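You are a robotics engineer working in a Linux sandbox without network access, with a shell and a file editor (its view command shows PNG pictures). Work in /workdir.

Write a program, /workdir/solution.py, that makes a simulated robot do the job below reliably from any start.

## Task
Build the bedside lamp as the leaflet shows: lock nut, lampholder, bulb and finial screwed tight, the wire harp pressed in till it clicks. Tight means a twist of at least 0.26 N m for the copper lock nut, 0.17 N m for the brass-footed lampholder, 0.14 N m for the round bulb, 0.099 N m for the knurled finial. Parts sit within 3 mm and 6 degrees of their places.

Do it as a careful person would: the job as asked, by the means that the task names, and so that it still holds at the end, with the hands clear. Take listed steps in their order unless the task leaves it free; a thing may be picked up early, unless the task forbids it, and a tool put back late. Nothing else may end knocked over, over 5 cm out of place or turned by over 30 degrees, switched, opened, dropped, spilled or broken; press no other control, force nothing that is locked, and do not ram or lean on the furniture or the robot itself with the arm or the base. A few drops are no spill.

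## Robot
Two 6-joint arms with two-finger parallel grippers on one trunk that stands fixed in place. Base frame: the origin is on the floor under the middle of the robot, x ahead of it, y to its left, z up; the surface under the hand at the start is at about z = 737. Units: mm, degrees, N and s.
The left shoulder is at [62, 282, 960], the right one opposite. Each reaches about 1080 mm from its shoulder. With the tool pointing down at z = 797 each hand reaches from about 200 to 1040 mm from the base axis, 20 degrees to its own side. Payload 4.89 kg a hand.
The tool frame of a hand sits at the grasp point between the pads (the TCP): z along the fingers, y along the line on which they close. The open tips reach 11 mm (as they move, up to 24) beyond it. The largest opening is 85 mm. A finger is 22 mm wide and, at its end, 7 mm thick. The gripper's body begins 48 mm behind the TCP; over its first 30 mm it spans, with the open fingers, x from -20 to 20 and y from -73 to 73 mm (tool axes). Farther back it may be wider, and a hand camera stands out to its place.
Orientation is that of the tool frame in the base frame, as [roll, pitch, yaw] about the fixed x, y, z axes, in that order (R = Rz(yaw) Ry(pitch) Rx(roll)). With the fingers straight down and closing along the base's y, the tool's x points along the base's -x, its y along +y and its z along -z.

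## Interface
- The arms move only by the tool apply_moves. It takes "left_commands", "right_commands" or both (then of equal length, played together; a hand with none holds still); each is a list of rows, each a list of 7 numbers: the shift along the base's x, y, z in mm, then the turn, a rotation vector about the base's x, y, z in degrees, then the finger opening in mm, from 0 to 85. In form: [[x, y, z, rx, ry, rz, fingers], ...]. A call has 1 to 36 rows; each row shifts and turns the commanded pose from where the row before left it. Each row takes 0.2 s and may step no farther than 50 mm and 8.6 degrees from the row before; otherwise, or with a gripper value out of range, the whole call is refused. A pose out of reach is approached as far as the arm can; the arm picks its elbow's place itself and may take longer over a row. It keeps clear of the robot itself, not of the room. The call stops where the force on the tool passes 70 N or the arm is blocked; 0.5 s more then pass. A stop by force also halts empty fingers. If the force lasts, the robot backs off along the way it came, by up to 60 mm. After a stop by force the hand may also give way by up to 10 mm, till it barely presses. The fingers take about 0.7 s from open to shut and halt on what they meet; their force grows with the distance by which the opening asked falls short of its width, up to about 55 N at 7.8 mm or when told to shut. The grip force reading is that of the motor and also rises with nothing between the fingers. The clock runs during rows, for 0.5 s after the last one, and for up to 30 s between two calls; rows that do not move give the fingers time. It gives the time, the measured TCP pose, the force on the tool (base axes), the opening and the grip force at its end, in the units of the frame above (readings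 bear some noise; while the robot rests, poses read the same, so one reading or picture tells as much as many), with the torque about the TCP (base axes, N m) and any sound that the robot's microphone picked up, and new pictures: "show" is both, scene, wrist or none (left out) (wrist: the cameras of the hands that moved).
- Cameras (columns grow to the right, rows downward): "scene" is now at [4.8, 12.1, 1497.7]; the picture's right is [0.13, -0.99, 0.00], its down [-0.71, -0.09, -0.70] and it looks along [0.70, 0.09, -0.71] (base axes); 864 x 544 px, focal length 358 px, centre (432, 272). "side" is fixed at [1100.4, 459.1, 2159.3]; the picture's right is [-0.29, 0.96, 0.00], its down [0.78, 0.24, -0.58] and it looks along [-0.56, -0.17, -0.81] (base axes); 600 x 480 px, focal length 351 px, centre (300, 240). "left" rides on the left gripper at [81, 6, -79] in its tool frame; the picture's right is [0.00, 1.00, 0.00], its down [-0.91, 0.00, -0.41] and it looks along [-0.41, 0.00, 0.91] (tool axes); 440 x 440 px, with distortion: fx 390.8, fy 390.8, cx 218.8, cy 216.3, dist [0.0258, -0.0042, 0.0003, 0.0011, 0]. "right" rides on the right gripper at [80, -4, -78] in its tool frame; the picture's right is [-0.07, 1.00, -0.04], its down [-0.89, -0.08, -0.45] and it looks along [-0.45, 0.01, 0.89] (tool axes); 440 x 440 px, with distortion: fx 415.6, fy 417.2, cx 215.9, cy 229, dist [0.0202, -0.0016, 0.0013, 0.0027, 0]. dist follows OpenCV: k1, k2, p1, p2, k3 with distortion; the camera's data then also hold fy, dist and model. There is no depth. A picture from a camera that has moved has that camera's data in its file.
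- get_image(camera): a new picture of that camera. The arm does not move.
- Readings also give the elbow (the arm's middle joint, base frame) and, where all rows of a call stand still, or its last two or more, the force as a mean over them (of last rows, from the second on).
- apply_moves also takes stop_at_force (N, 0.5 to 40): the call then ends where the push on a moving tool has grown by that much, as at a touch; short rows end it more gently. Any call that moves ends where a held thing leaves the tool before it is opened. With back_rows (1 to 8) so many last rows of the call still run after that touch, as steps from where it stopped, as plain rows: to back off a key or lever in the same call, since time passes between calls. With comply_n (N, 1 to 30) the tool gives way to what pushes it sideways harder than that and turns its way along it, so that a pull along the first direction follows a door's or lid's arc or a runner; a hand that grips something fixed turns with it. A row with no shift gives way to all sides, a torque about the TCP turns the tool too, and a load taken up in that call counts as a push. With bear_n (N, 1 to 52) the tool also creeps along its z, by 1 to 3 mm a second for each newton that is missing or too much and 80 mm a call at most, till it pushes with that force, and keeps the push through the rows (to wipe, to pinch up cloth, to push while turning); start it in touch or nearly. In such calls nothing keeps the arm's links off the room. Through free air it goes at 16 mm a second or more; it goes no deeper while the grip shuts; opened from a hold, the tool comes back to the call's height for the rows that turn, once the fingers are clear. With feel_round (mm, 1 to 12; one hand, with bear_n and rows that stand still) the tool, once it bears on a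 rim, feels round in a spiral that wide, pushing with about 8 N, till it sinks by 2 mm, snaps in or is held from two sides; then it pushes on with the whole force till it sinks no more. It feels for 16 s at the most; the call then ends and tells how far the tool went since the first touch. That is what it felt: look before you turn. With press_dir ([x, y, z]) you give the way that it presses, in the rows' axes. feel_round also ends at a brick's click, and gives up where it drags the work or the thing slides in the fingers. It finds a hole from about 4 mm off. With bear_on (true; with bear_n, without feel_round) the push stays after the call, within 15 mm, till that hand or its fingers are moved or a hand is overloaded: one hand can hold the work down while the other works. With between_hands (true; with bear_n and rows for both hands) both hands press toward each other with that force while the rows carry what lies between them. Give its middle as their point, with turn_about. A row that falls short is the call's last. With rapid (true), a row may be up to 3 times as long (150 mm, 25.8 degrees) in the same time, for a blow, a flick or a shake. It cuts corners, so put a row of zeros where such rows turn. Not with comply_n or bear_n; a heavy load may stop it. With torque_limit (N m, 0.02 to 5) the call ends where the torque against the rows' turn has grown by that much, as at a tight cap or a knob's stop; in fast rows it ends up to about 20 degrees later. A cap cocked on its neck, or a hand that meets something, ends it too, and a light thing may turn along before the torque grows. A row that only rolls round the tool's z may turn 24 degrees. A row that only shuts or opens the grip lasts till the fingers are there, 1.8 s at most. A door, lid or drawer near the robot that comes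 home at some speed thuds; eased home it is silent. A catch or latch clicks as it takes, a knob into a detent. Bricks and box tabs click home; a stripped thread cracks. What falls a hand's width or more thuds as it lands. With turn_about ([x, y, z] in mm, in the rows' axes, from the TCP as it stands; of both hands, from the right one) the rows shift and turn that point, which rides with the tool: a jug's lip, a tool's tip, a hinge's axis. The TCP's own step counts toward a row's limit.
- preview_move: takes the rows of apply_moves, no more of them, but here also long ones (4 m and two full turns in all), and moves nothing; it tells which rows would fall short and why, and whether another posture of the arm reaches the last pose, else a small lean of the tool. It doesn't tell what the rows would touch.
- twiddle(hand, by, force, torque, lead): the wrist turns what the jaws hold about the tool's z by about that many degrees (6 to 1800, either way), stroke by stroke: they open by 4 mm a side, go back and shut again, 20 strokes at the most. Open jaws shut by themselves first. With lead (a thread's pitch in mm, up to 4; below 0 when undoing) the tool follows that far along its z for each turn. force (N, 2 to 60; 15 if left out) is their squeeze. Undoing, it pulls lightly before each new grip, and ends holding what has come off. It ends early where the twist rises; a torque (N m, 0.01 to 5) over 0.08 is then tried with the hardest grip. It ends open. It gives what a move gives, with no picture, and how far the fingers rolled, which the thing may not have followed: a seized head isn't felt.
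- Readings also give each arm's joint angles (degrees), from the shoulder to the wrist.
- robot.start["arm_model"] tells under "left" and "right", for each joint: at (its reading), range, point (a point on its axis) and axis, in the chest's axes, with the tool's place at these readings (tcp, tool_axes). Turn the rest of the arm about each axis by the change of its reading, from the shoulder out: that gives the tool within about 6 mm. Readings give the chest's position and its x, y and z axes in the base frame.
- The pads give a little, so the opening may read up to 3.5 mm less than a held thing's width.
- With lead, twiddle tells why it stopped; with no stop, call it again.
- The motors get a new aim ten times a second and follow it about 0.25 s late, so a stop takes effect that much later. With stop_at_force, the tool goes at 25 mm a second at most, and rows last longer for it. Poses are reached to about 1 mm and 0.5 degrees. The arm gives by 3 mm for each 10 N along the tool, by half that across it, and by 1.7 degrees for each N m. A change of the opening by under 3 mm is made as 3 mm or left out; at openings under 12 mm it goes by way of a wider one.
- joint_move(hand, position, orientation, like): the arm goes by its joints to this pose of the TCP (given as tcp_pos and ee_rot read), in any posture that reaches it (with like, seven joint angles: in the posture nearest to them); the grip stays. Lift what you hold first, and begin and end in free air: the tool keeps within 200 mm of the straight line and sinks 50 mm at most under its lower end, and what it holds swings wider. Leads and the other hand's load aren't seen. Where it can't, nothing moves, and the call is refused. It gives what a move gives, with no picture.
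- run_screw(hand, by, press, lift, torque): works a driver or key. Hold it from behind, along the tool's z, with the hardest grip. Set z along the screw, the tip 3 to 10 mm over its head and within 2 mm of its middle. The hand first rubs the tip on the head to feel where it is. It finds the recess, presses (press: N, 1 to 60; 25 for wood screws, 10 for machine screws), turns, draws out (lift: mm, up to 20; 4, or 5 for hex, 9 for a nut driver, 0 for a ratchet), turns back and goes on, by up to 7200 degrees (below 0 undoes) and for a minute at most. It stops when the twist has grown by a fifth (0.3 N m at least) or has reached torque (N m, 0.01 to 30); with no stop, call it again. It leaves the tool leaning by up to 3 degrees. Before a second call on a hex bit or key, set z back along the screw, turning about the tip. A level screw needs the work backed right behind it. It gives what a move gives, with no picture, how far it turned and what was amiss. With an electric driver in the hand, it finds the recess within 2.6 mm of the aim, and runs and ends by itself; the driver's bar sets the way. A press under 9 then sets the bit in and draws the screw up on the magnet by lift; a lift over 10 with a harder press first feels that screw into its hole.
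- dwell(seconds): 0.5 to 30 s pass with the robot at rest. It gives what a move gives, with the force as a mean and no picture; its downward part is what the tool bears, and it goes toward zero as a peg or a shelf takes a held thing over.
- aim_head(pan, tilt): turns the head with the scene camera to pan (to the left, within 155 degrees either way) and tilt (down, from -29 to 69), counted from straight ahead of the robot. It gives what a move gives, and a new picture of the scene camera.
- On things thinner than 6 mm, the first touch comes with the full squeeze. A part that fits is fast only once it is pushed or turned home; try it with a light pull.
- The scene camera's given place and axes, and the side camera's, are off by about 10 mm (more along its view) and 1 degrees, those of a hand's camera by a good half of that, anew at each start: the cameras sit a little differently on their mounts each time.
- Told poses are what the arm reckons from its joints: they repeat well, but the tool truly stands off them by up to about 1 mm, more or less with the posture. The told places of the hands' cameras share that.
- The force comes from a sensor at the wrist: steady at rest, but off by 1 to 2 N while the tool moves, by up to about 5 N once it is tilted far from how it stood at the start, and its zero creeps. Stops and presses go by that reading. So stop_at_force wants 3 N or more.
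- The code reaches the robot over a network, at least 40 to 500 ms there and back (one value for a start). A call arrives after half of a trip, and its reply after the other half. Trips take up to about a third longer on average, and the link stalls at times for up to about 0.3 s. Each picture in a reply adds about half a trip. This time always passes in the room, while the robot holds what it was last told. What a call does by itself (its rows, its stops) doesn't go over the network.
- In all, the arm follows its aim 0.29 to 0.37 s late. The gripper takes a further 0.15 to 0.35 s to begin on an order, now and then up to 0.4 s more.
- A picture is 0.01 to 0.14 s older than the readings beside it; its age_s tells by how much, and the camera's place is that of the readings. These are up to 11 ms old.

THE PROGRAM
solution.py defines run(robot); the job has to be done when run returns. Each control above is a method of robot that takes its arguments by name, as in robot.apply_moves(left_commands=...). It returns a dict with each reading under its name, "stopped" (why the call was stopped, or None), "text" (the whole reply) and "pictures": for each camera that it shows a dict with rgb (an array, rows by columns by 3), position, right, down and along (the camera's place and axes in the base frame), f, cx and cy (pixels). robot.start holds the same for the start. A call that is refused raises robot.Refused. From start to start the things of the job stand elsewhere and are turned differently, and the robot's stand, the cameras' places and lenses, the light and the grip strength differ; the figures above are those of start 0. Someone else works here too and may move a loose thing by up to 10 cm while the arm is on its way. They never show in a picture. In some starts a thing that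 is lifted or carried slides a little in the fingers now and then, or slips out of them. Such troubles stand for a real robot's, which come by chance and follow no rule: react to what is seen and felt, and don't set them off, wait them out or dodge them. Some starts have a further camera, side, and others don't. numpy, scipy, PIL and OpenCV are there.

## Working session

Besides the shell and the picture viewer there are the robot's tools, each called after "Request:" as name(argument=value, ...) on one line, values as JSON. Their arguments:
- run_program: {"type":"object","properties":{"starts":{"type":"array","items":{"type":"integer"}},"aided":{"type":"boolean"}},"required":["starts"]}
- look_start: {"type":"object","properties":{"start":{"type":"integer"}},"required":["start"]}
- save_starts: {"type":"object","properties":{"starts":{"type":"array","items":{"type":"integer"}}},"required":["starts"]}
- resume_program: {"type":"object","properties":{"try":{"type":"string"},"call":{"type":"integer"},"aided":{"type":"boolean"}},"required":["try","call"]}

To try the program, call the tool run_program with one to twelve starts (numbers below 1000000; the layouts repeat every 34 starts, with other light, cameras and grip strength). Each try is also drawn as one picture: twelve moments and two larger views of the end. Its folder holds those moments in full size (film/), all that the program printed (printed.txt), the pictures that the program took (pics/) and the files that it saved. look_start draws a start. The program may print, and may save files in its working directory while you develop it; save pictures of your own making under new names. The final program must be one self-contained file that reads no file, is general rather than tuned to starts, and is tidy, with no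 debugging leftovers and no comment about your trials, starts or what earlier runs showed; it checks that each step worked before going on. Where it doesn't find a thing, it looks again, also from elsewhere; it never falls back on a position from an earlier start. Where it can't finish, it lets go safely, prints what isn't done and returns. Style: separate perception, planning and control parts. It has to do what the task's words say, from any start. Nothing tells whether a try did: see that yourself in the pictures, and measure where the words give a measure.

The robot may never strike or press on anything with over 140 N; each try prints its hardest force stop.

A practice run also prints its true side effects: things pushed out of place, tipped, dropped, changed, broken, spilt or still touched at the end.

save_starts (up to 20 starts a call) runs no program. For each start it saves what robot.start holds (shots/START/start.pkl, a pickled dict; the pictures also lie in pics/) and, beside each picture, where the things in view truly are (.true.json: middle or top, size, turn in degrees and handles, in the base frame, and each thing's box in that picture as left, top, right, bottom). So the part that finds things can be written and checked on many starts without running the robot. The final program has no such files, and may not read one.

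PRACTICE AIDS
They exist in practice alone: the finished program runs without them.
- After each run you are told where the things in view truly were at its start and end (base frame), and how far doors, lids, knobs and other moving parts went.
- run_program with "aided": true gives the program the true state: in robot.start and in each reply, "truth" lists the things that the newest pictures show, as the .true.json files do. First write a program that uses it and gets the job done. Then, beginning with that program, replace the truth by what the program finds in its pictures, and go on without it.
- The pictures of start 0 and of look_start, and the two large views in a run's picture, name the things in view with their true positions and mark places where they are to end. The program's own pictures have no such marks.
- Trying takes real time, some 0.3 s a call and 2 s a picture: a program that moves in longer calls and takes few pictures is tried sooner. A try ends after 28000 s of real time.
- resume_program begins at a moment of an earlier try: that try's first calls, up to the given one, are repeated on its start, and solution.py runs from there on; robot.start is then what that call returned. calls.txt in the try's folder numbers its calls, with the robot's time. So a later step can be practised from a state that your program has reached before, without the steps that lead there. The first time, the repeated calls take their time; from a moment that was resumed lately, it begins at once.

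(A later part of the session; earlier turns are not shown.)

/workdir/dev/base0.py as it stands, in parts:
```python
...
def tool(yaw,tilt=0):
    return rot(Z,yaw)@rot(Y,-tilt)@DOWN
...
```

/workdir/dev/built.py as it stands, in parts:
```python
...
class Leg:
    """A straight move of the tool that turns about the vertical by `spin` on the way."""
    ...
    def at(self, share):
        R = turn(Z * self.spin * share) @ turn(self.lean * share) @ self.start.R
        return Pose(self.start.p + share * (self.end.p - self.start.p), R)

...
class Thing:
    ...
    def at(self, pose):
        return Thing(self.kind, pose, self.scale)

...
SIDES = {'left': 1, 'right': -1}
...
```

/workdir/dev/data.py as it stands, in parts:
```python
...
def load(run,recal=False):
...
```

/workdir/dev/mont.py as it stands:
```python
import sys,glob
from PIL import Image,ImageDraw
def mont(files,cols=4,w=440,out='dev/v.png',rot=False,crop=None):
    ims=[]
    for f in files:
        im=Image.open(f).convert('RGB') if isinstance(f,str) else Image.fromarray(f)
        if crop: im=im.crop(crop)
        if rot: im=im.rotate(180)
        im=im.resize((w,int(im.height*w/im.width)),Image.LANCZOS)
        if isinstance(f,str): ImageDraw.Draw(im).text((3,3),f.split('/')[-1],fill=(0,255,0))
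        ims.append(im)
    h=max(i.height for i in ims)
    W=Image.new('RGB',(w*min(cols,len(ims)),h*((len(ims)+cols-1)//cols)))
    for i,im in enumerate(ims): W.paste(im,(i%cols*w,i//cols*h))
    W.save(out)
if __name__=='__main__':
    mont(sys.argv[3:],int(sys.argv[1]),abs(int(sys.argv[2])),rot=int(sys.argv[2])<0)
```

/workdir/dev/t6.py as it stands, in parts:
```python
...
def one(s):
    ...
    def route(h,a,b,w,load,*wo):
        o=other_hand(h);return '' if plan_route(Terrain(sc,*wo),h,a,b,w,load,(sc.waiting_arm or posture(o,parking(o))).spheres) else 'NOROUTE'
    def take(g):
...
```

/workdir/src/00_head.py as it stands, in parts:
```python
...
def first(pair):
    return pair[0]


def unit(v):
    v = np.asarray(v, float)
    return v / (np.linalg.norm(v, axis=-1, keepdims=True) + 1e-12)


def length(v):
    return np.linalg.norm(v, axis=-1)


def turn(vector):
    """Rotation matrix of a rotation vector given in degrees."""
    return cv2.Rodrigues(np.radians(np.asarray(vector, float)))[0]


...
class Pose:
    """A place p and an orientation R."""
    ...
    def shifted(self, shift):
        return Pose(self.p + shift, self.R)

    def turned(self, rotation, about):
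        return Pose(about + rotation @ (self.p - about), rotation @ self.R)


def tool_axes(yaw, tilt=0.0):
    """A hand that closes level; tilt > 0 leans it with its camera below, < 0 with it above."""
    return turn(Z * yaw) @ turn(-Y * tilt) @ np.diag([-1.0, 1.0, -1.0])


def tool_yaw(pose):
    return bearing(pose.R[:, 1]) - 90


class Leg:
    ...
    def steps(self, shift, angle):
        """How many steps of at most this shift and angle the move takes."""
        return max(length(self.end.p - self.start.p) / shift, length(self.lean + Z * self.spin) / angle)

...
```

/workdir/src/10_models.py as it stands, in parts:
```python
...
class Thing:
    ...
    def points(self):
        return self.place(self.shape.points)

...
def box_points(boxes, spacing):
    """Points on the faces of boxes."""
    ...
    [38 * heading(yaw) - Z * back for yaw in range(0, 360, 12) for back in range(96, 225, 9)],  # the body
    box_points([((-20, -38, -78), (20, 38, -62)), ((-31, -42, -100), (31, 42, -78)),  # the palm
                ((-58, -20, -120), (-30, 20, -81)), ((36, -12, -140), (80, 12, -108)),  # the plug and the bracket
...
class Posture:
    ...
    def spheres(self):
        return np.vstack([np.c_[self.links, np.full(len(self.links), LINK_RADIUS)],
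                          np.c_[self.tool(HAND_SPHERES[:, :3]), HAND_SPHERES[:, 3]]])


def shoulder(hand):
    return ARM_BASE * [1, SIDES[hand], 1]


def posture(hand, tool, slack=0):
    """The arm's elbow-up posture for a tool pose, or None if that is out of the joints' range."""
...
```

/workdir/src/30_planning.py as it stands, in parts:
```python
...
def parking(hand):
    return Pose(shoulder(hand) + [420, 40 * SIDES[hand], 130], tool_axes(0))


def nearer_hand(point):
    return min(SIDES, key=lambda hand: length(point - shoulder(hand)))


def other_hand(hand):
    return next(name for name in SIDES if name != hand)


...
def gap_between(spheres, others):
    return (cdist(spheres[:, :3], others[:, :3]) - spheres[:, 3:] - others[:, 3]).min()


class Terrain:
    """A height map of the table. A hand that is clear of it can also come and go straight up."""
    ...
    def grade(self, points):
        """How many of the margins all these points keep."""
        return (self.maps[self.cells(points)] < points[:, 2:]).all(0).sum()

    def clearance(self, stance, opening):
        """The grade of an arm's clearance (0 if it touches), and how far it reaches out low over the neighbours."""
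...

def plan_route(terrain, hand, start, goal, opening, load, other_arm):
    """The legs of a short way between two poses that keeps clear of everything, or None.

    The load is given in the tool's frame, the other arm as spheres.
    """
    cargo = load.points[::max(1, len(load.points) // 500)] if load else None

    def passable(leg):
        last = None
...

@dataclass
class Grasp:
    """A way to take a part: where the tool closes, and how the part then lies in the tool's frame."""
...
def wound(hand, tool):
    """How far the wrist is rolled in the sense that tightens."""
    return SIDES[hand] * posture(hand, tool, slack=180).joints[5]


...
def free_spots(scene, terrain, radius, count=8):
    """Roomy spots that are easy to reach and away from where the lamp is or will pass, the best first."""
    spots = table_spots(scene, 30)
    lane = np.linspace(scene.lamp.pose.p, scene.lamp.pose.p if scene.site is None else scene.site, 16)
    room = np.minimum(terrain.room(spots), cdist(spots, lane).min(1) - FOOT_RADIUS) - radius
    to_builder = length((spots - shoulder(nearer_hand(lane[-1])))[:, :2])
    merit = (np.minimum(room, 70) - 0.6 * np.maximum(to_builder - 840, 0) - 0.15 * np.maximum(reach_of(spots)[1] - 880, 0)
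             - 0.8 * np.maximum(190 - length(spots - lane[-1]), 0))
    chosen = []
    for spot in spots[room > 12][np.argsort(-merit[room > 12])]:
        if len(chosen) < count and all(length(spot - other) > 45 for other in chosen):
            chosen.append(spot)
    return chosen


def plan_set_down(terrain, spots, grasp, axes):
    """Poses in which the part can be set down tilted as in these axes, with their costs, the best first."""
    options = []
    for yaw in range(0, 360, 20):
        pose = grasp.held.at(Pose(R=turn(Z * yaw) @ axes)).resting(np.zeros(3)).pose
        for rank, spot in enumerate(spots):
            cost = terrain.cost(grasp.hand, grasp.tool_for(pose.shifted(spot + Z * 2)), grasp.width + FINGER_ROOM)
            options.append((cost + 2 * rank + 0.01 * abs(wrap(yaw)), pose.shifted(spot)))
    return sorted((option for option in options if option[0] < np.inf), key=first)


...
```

```bash
cd /workdir && python3 - <<'E'
p='/workdir/src/10_models.py';s=open(p).read()
s=s.replace("box_points([((-20, -38, -78), (20, 38, -62)), ((-31, -42, -100), (31, 42, -78)),  # the palm","box_points([((-20, -26, -62), (20, 26, -48)), ((-20, -38, -78), (20, 38, -62)),\n                ((-31, -42, -100), (31, 42, -78)),  # the palm")
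open(p,'w').write(s)
p='/workdir/src/30_planning.py';s=open(p).read()
a=s.index("    chosen = []\n    for spot in spots[room > 12]");b=s.index("def plan_set_down")
s=s[:a]+'''    chosen = []
    for i in sorted(np.flatnonzero(room > 12), key=lambda k: -merit[k]):
        if all(length(spots[i] - other) > 40 for _, other in chosen):
            cost = min(terrain.cost(builder, Pose(spots[i] + Z * 26, tool_axes(yaw)), 35) for yaw in range(0, 360, 60))
            chosen.append((min(2 * cost, 150) - merit[i], spots[i]))
    return [spot for _, spot in sorted(chosen, key=first)[:count]]


'''+s[b:]
s=s.replace("    to_builder = length((spots - shoulder(nearer_hand(lane[-1])))[:, :2])","    builder = nearer_hand(lane[-1])\n    to_builder = length((spots - shoulder(builder))[:, :2])")
s=s.replace('"""Roomy spots that are easy to reach and away from where the lamp is or will pass, the best first."""','"""Roomy spots that the hand nearer to the lamp can reach from above, off the lamp\'s way; the best first."""')
open(p,'w').write(s)
p='/workdir/dev/t6.py';s=open(p).read()
s=s.replace("o=other_hand(h);return '' if plan_route(Terrain(sc,*wo),h,a,b,w,load,(sc.waiting_arm or posture(o,parking(o))).spheres) else 'NOROUTE'","""o=other_hand(h);T=Terrain(sc,*wo)
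        if plan_route(T,h,a,b,w,load,(sc.waiting_arm or posture(o,parking(o))).spheres): return ''
        if os.environ.get('V'):
            for P in (a,b):
                print(s,h,P.p,posture(h,P,180).joints.round(),[(r,q and (int(T.clearance(q,w)[0]),int(T.clearance(q,w)[1]),load and int(T.grade(q.tool(load.points))))) for r in (0,45,80,120,160,200,250,320) for q in [posture(h,P.shifted(Z*r))]])
        return 'NOROUTE'""")
open(p,'w').write(s)
E
export OMP_NUM_THREADS=1; V=1 timeout 575 python3 dev/t6.py "[1,6,14,15,16,23,28,0]"
```

```text
 1 cuR-5NOROUTE>NOROUTER40 baR45 riR40 baR50 riR25(77) coL35 slR0 saR0 nuL20 laL55>R0 buR-59 haR10 shL10 fiR-80>t24L0 29s
 6 cuR40 baL45 riL40 baL50 riL20 coL30 [682,-26] slL0 saL0 nuR0 laL-55>R0 buR70NOROUTE haR0 shL10 fiL-80>t24R0 27s
14 cuL40 baR45 [693,166] riL40 baL50 riL35 coL-45 slL0 saL0h1 nuL0 laL-60>L0 buR30 haR40 shL0 fiR-78NOROUTE~R-78NOROUTE>NOROUTEt16L0 25s
15 cuR-55 baL45 riL40 baR50 riL35 coL-45 slR45 xnuL10> [661,317] saL0 nuL0 laR50>L0 buR79 haL35 shL0NOROUTE0 fiR110>R-85>t24L0 33s
16 cuL45 baL45 riL40 baL50 riL40 coL40 [654,200] slL0 saL0 nuR25 laR70>t16L0 buR39 haL40 shL0 fiR-80>t24L0 30s
23 cuL40 [670,203] ba{L45>R25>}L45 riR40 baR50 riL30 coR45 slL0 saR5 nuL0 laL-70>L0 buR-47 haR40 shL0 fiR115>R-80>t24L0 40s
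28 cuL40 baL45 riL45 [639,243] baR50 riL30 coL45 slL0 saR15 nuL10 laL50>L0 buR-39(78) haR45 shL0 fiR-80>t24L0 34s
 0 cuL45 baR45 riR40 [730,96] baR50 riR-35 coL45 slL10 saL35 nuL10 laL-50>R0 buR80 haR40 shL5 fiR-85>t24L0 29s
```

```bash
cd /workdir && export OMP_NUM_THREADS=1; V=1 timeout 575 python3 -u dev/t6.py "[1,6,14,15]" | grep -v "cu[LR]"
```

```text
1 right [ 480. -460. 1090.] [-24. -12. 109.  96.  90. -24.] [(0, (5, 0, None)), (45, (5, 0, None)), (80, (5, 0, None)), (120, (5, 0, None)), (160, (5, 0, None)), (200, (5, 0, None)), (250, (5, 0, None)), (320, (5, 0, None))]
1 right [ 961.88 -173.72  756.48] [  7.  79.  20. 103.  88. 162.] [(0, (1, 0, None)), (45, (3, 0, None)), (80, None), (120, None), (160, None), (200, None), (250, None), (320, None)]
1 right [ 961.88 -173.72  756.48] [  7.  79.  20. 103.  88. 162.] [(0, (2, 0, 2)), (45, (3, 0, 5)), (80, None), (120, None), (160, None), (200, None), (250, None), (320, None)]
1 right [650.26 -89.93 756.48] [ 17.  43.  89. 127.  89.  12.] [(0, (5, 0, 6)), (45, (5, 0, 6)), (80, (5, 0, 6)), (120, (5, 0, 6)), (160, (5, 0, 6)), (200, (5, 0, 6)), (250, (5, 0, 6)), (320, (5, 0, 6))]
6 right [ 480. -460. 1090.] [-24. -12. 109.  96.  90. -24.] [(0, (5, 0, None)), (45, (5, 0, None)), (80, (5, 0, None)), (120, (5, 0, None)), (160, (5, 0, None)), (200, (5, 0, None)), (250, (5, 0, None)), (320, (5, 0, None))]
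6 right [ 941.27 -220.84  783.49] [ 4. 73. 26. 99. 90.  1.] [(0, (1, 42, None)), (45, (4, 41, None)), (80, (4, 33, None)), (120, None), (160, None), (200, None), (250, None), (320, None)]
14 right [ 480. -460. 1090.] [-24. -12. 109.  96.  90. -24.] [(0, (5, 0, None)), (45, (5, 0, None)), (80, (5, 0, None)), (120, (5, 0, None)), (160, (5, 0, None)), (200, (5, 0, None)), (250, (5, 0, None)), (320, (5, 0, None))]
14 right [963.52  33.45 769.68] [ 19.  83.  16. 124.  89.  -1.] [(0, (2, 0, None)), (45, (5, 0, None)), (80, None), (120, None), (160, None), (200, None), (250, None), (320, None)]
14 right [ 480. -460. 1090.] [-24. -12. 109.  96.  90. -24.] [(0, (5, 0, None)), (45, (5, 0, None)), (80, (5, 0, None)), (120, (5, 0, None)), (160, (5, 0, None)), (200, (5, 0, None)), (250, (5, 0, None)), (320, (5, 0, None))]
14 right [963.52  33.45 769.68] [ 19.  83.  16. 124.  89.  -1.] [(0, (2, 0, None)), (45, (5, 0, None)), (80, None), (120, None), (160, None), (200, None), (250, None), (320, None)]
14 right [963.52  33.45 769.68] [ 19.  83.  16. 124.  89.  -1.] [(0, (3, 0, 5)), (45, (5, 0, 5)), (80, None), (120, None), (160, None), (200, None), (250, None), (320, None)]
14 right [632.85 356.26 763.61] [  56.   87.   29.  162.  137. -145.] [(0, (0, 0, 6)), (45, (5, 0, 6)), (80, (5, 0, 6)), (120, (5, 0, 6)), (160, (5, 0, 6)), (200, (5, 0, 6)), (250, (5, 0, 6)), (320, (5, 0, 6))]
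15 left [889.97 378.98 842.44] [ -6.  55.  53. 108.  90.  48.] [(0, (5, 0, 5)), (45, (5, 0, 5)), (80, (5, 0, 5)), (120, (5, 0, 6)), (160, (5, 0, 6)), (200, (5, 0, 6)), (250, None), (320, None)]
15 left [ 673.93  276.62 1169.75] [ 1. 17. 66. 83. 90. 16.] [(0, (5, 0, 5)), (45, (5, 0, 6)), (80, (5, 0, 6)), (120, (5, 0, 6)), (160, (5, 0, 6)), (200, None), (250, None), (320, None)]
```

```bash
cd /workdir && python3 - <<'E'
p='/workdir/src/30_planning.py';s=open(p).read()
a=s.index("def plan_route(");b=s.index("@dataclass\nclass Grasp")
s=s[:a]+'''def way_points(hand, start, goal, table):
    """Poses by which a way from the start to the goal may lead."""
    poses = [parking(hand).shifted([90, -SIDES[hand] * inward, rise]) for inward, rise in ((50, 0), (220, 70))]
    for pose, other in ((start, goal), (goal, start)):
        poses += [pose.shifted(Z * rise) for rise in (20, 45, 80, 120, 160, 200, 250, 320, 390)
                  if pose.p[2] + rise < table + 500]
        inward = unit((shoulder(hand) * [1, 0.3, 1] - pose.p) * [1, 1, 0])
        poses += [Pose(np.r_[(pose.p + inward * back)[:2], table + height], axes)
                  for back, height in ((-60, 260), (25, 150), (70, 220), (70, 350), (140, 280), (200, 400))
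                  for axes in (pose.R, tool_axes(tool_yaw(pose)))]
        poses.append(Pose(np.r_[(pose.p + other.p)[:2] / 2, max(pose.p[2], other.p[2])], pose.R))
    return [pose for pose in poses if posture(hand, pose)]


def plan_route(terrain, hand, start, goal, opening, load, other_arm, roomy=True):
    """The legs of a short way between two poses that keeps clear of everything, or None.

    The load is given in the tool's frame, the other arm as spheres. Where it can, the way also keeps
    off the neighbours' things and above parts that may have been moved unseen.
    """
    cargo = load.points[::max(1, len(load.points) // 500)] if load else np.zeros((1, 3))

    def clear(stance):
        grade, beyond = terrain.clearance(stance, opening)
        carried = stance.tool(cargo)
        grade = min(grade, terrain.grade(carried) - 1)
        if roomy:
            return grade >= terrain.ROOMY and beyond < 30 and carried[:, 2].min() > terrain.table + 70
        return grade >= terrain.ROOMY - 1

    def passable(leg):
        last = None
        for share in np.linspace(0, 1, int(leg.steps(14, 6)) + 2):
            stance = posture(hand, leg.at(share), slack=3)
            if not stance or (last and abs(stance.joints - last.joints).max() > 60):
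                return False
            if gap_between(stance.spheres, other_arm) < (0 if leg.plumb else 15) or not (leg.plumb or clear(stance)):
                return False
            last = stance
        return True

    def connect(a, b):
        direct = Leg(a, b)
        other_way_round = [] if direct.plumb else [Leg(a, b, direct.spin - np.copysign(360, direct.spin))]
        return next(filter(passable, [direct, *other_way_round]), None)

    def effort(i, j):
        return Leg(nodes[i], nodes[j]).steps(1, 0.2) + 0.2 * length(nodes[i].p - nodes[j].p)

    nodes = [start, goal, *way_points(hand, start, goal, terrain.table)]
    ways = {0: []}
    remaining = [effort(i, 1) for i in range(len(nodes))]
    queue = [(effort(0, j) + remaining[j], 0, j) for j in range(1, len(nodes))]
    heapq.heapify(queue)
    while queue and 1 not in ways:
        total, i, j = heapq.heappop(queue)
        leg = j not in ways and connect(nodes[i], nodes[j])
        if leg:
            ways[j] = ways[i] + [leg]
            for k in set(range(len(nodes))) - set(ways):
                heapq.heappush(queue, (total - remaining[j] + 60 + effort(j, k) + remaining[k], j, k))
    if roomy and 1 not in ways:
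        return plan_route(terrain, hand, start, goal, opening, load, other_arm, roomy=False)
    return ways.get(1)


'''+s[b:]
open(p,'w').write(s)
E
export OMP_NUM_THREADS=1; (V=1 timeout 1500 python3 -u dev/t6.py "range(34,68)" > /tmp/t6.out 2>&1 &) ; python3 - <<'E'
import sys;sys.path.insert(0,'/workdir/dev')
from data import *
L=pickle.load(open('runs/016_start5/log.pkl','rb'))
for l in L[1:3]+L[10:12]:
    h=l['cam'];S=l['state'];P=Pose(S[h+'_tcp_pos'],Rotation.from_euler('xyz',S[h+'_ee_rot'],degrees=True).as_matrix())
    print(h,S[h+'_joint angles'][-1],wound(h,P),wound(h,P.turned(turn(-Z*10),P.p)))
E
```

```text
right 23.6 -23.589100879510166 -33.018748192626
right -7.0 7.034557156274128 -2.214999468210906
left 9.8 9.801710061504343 0.5636011741602365
left -6.1 -6.111967918197509 -15.417174734674914
```

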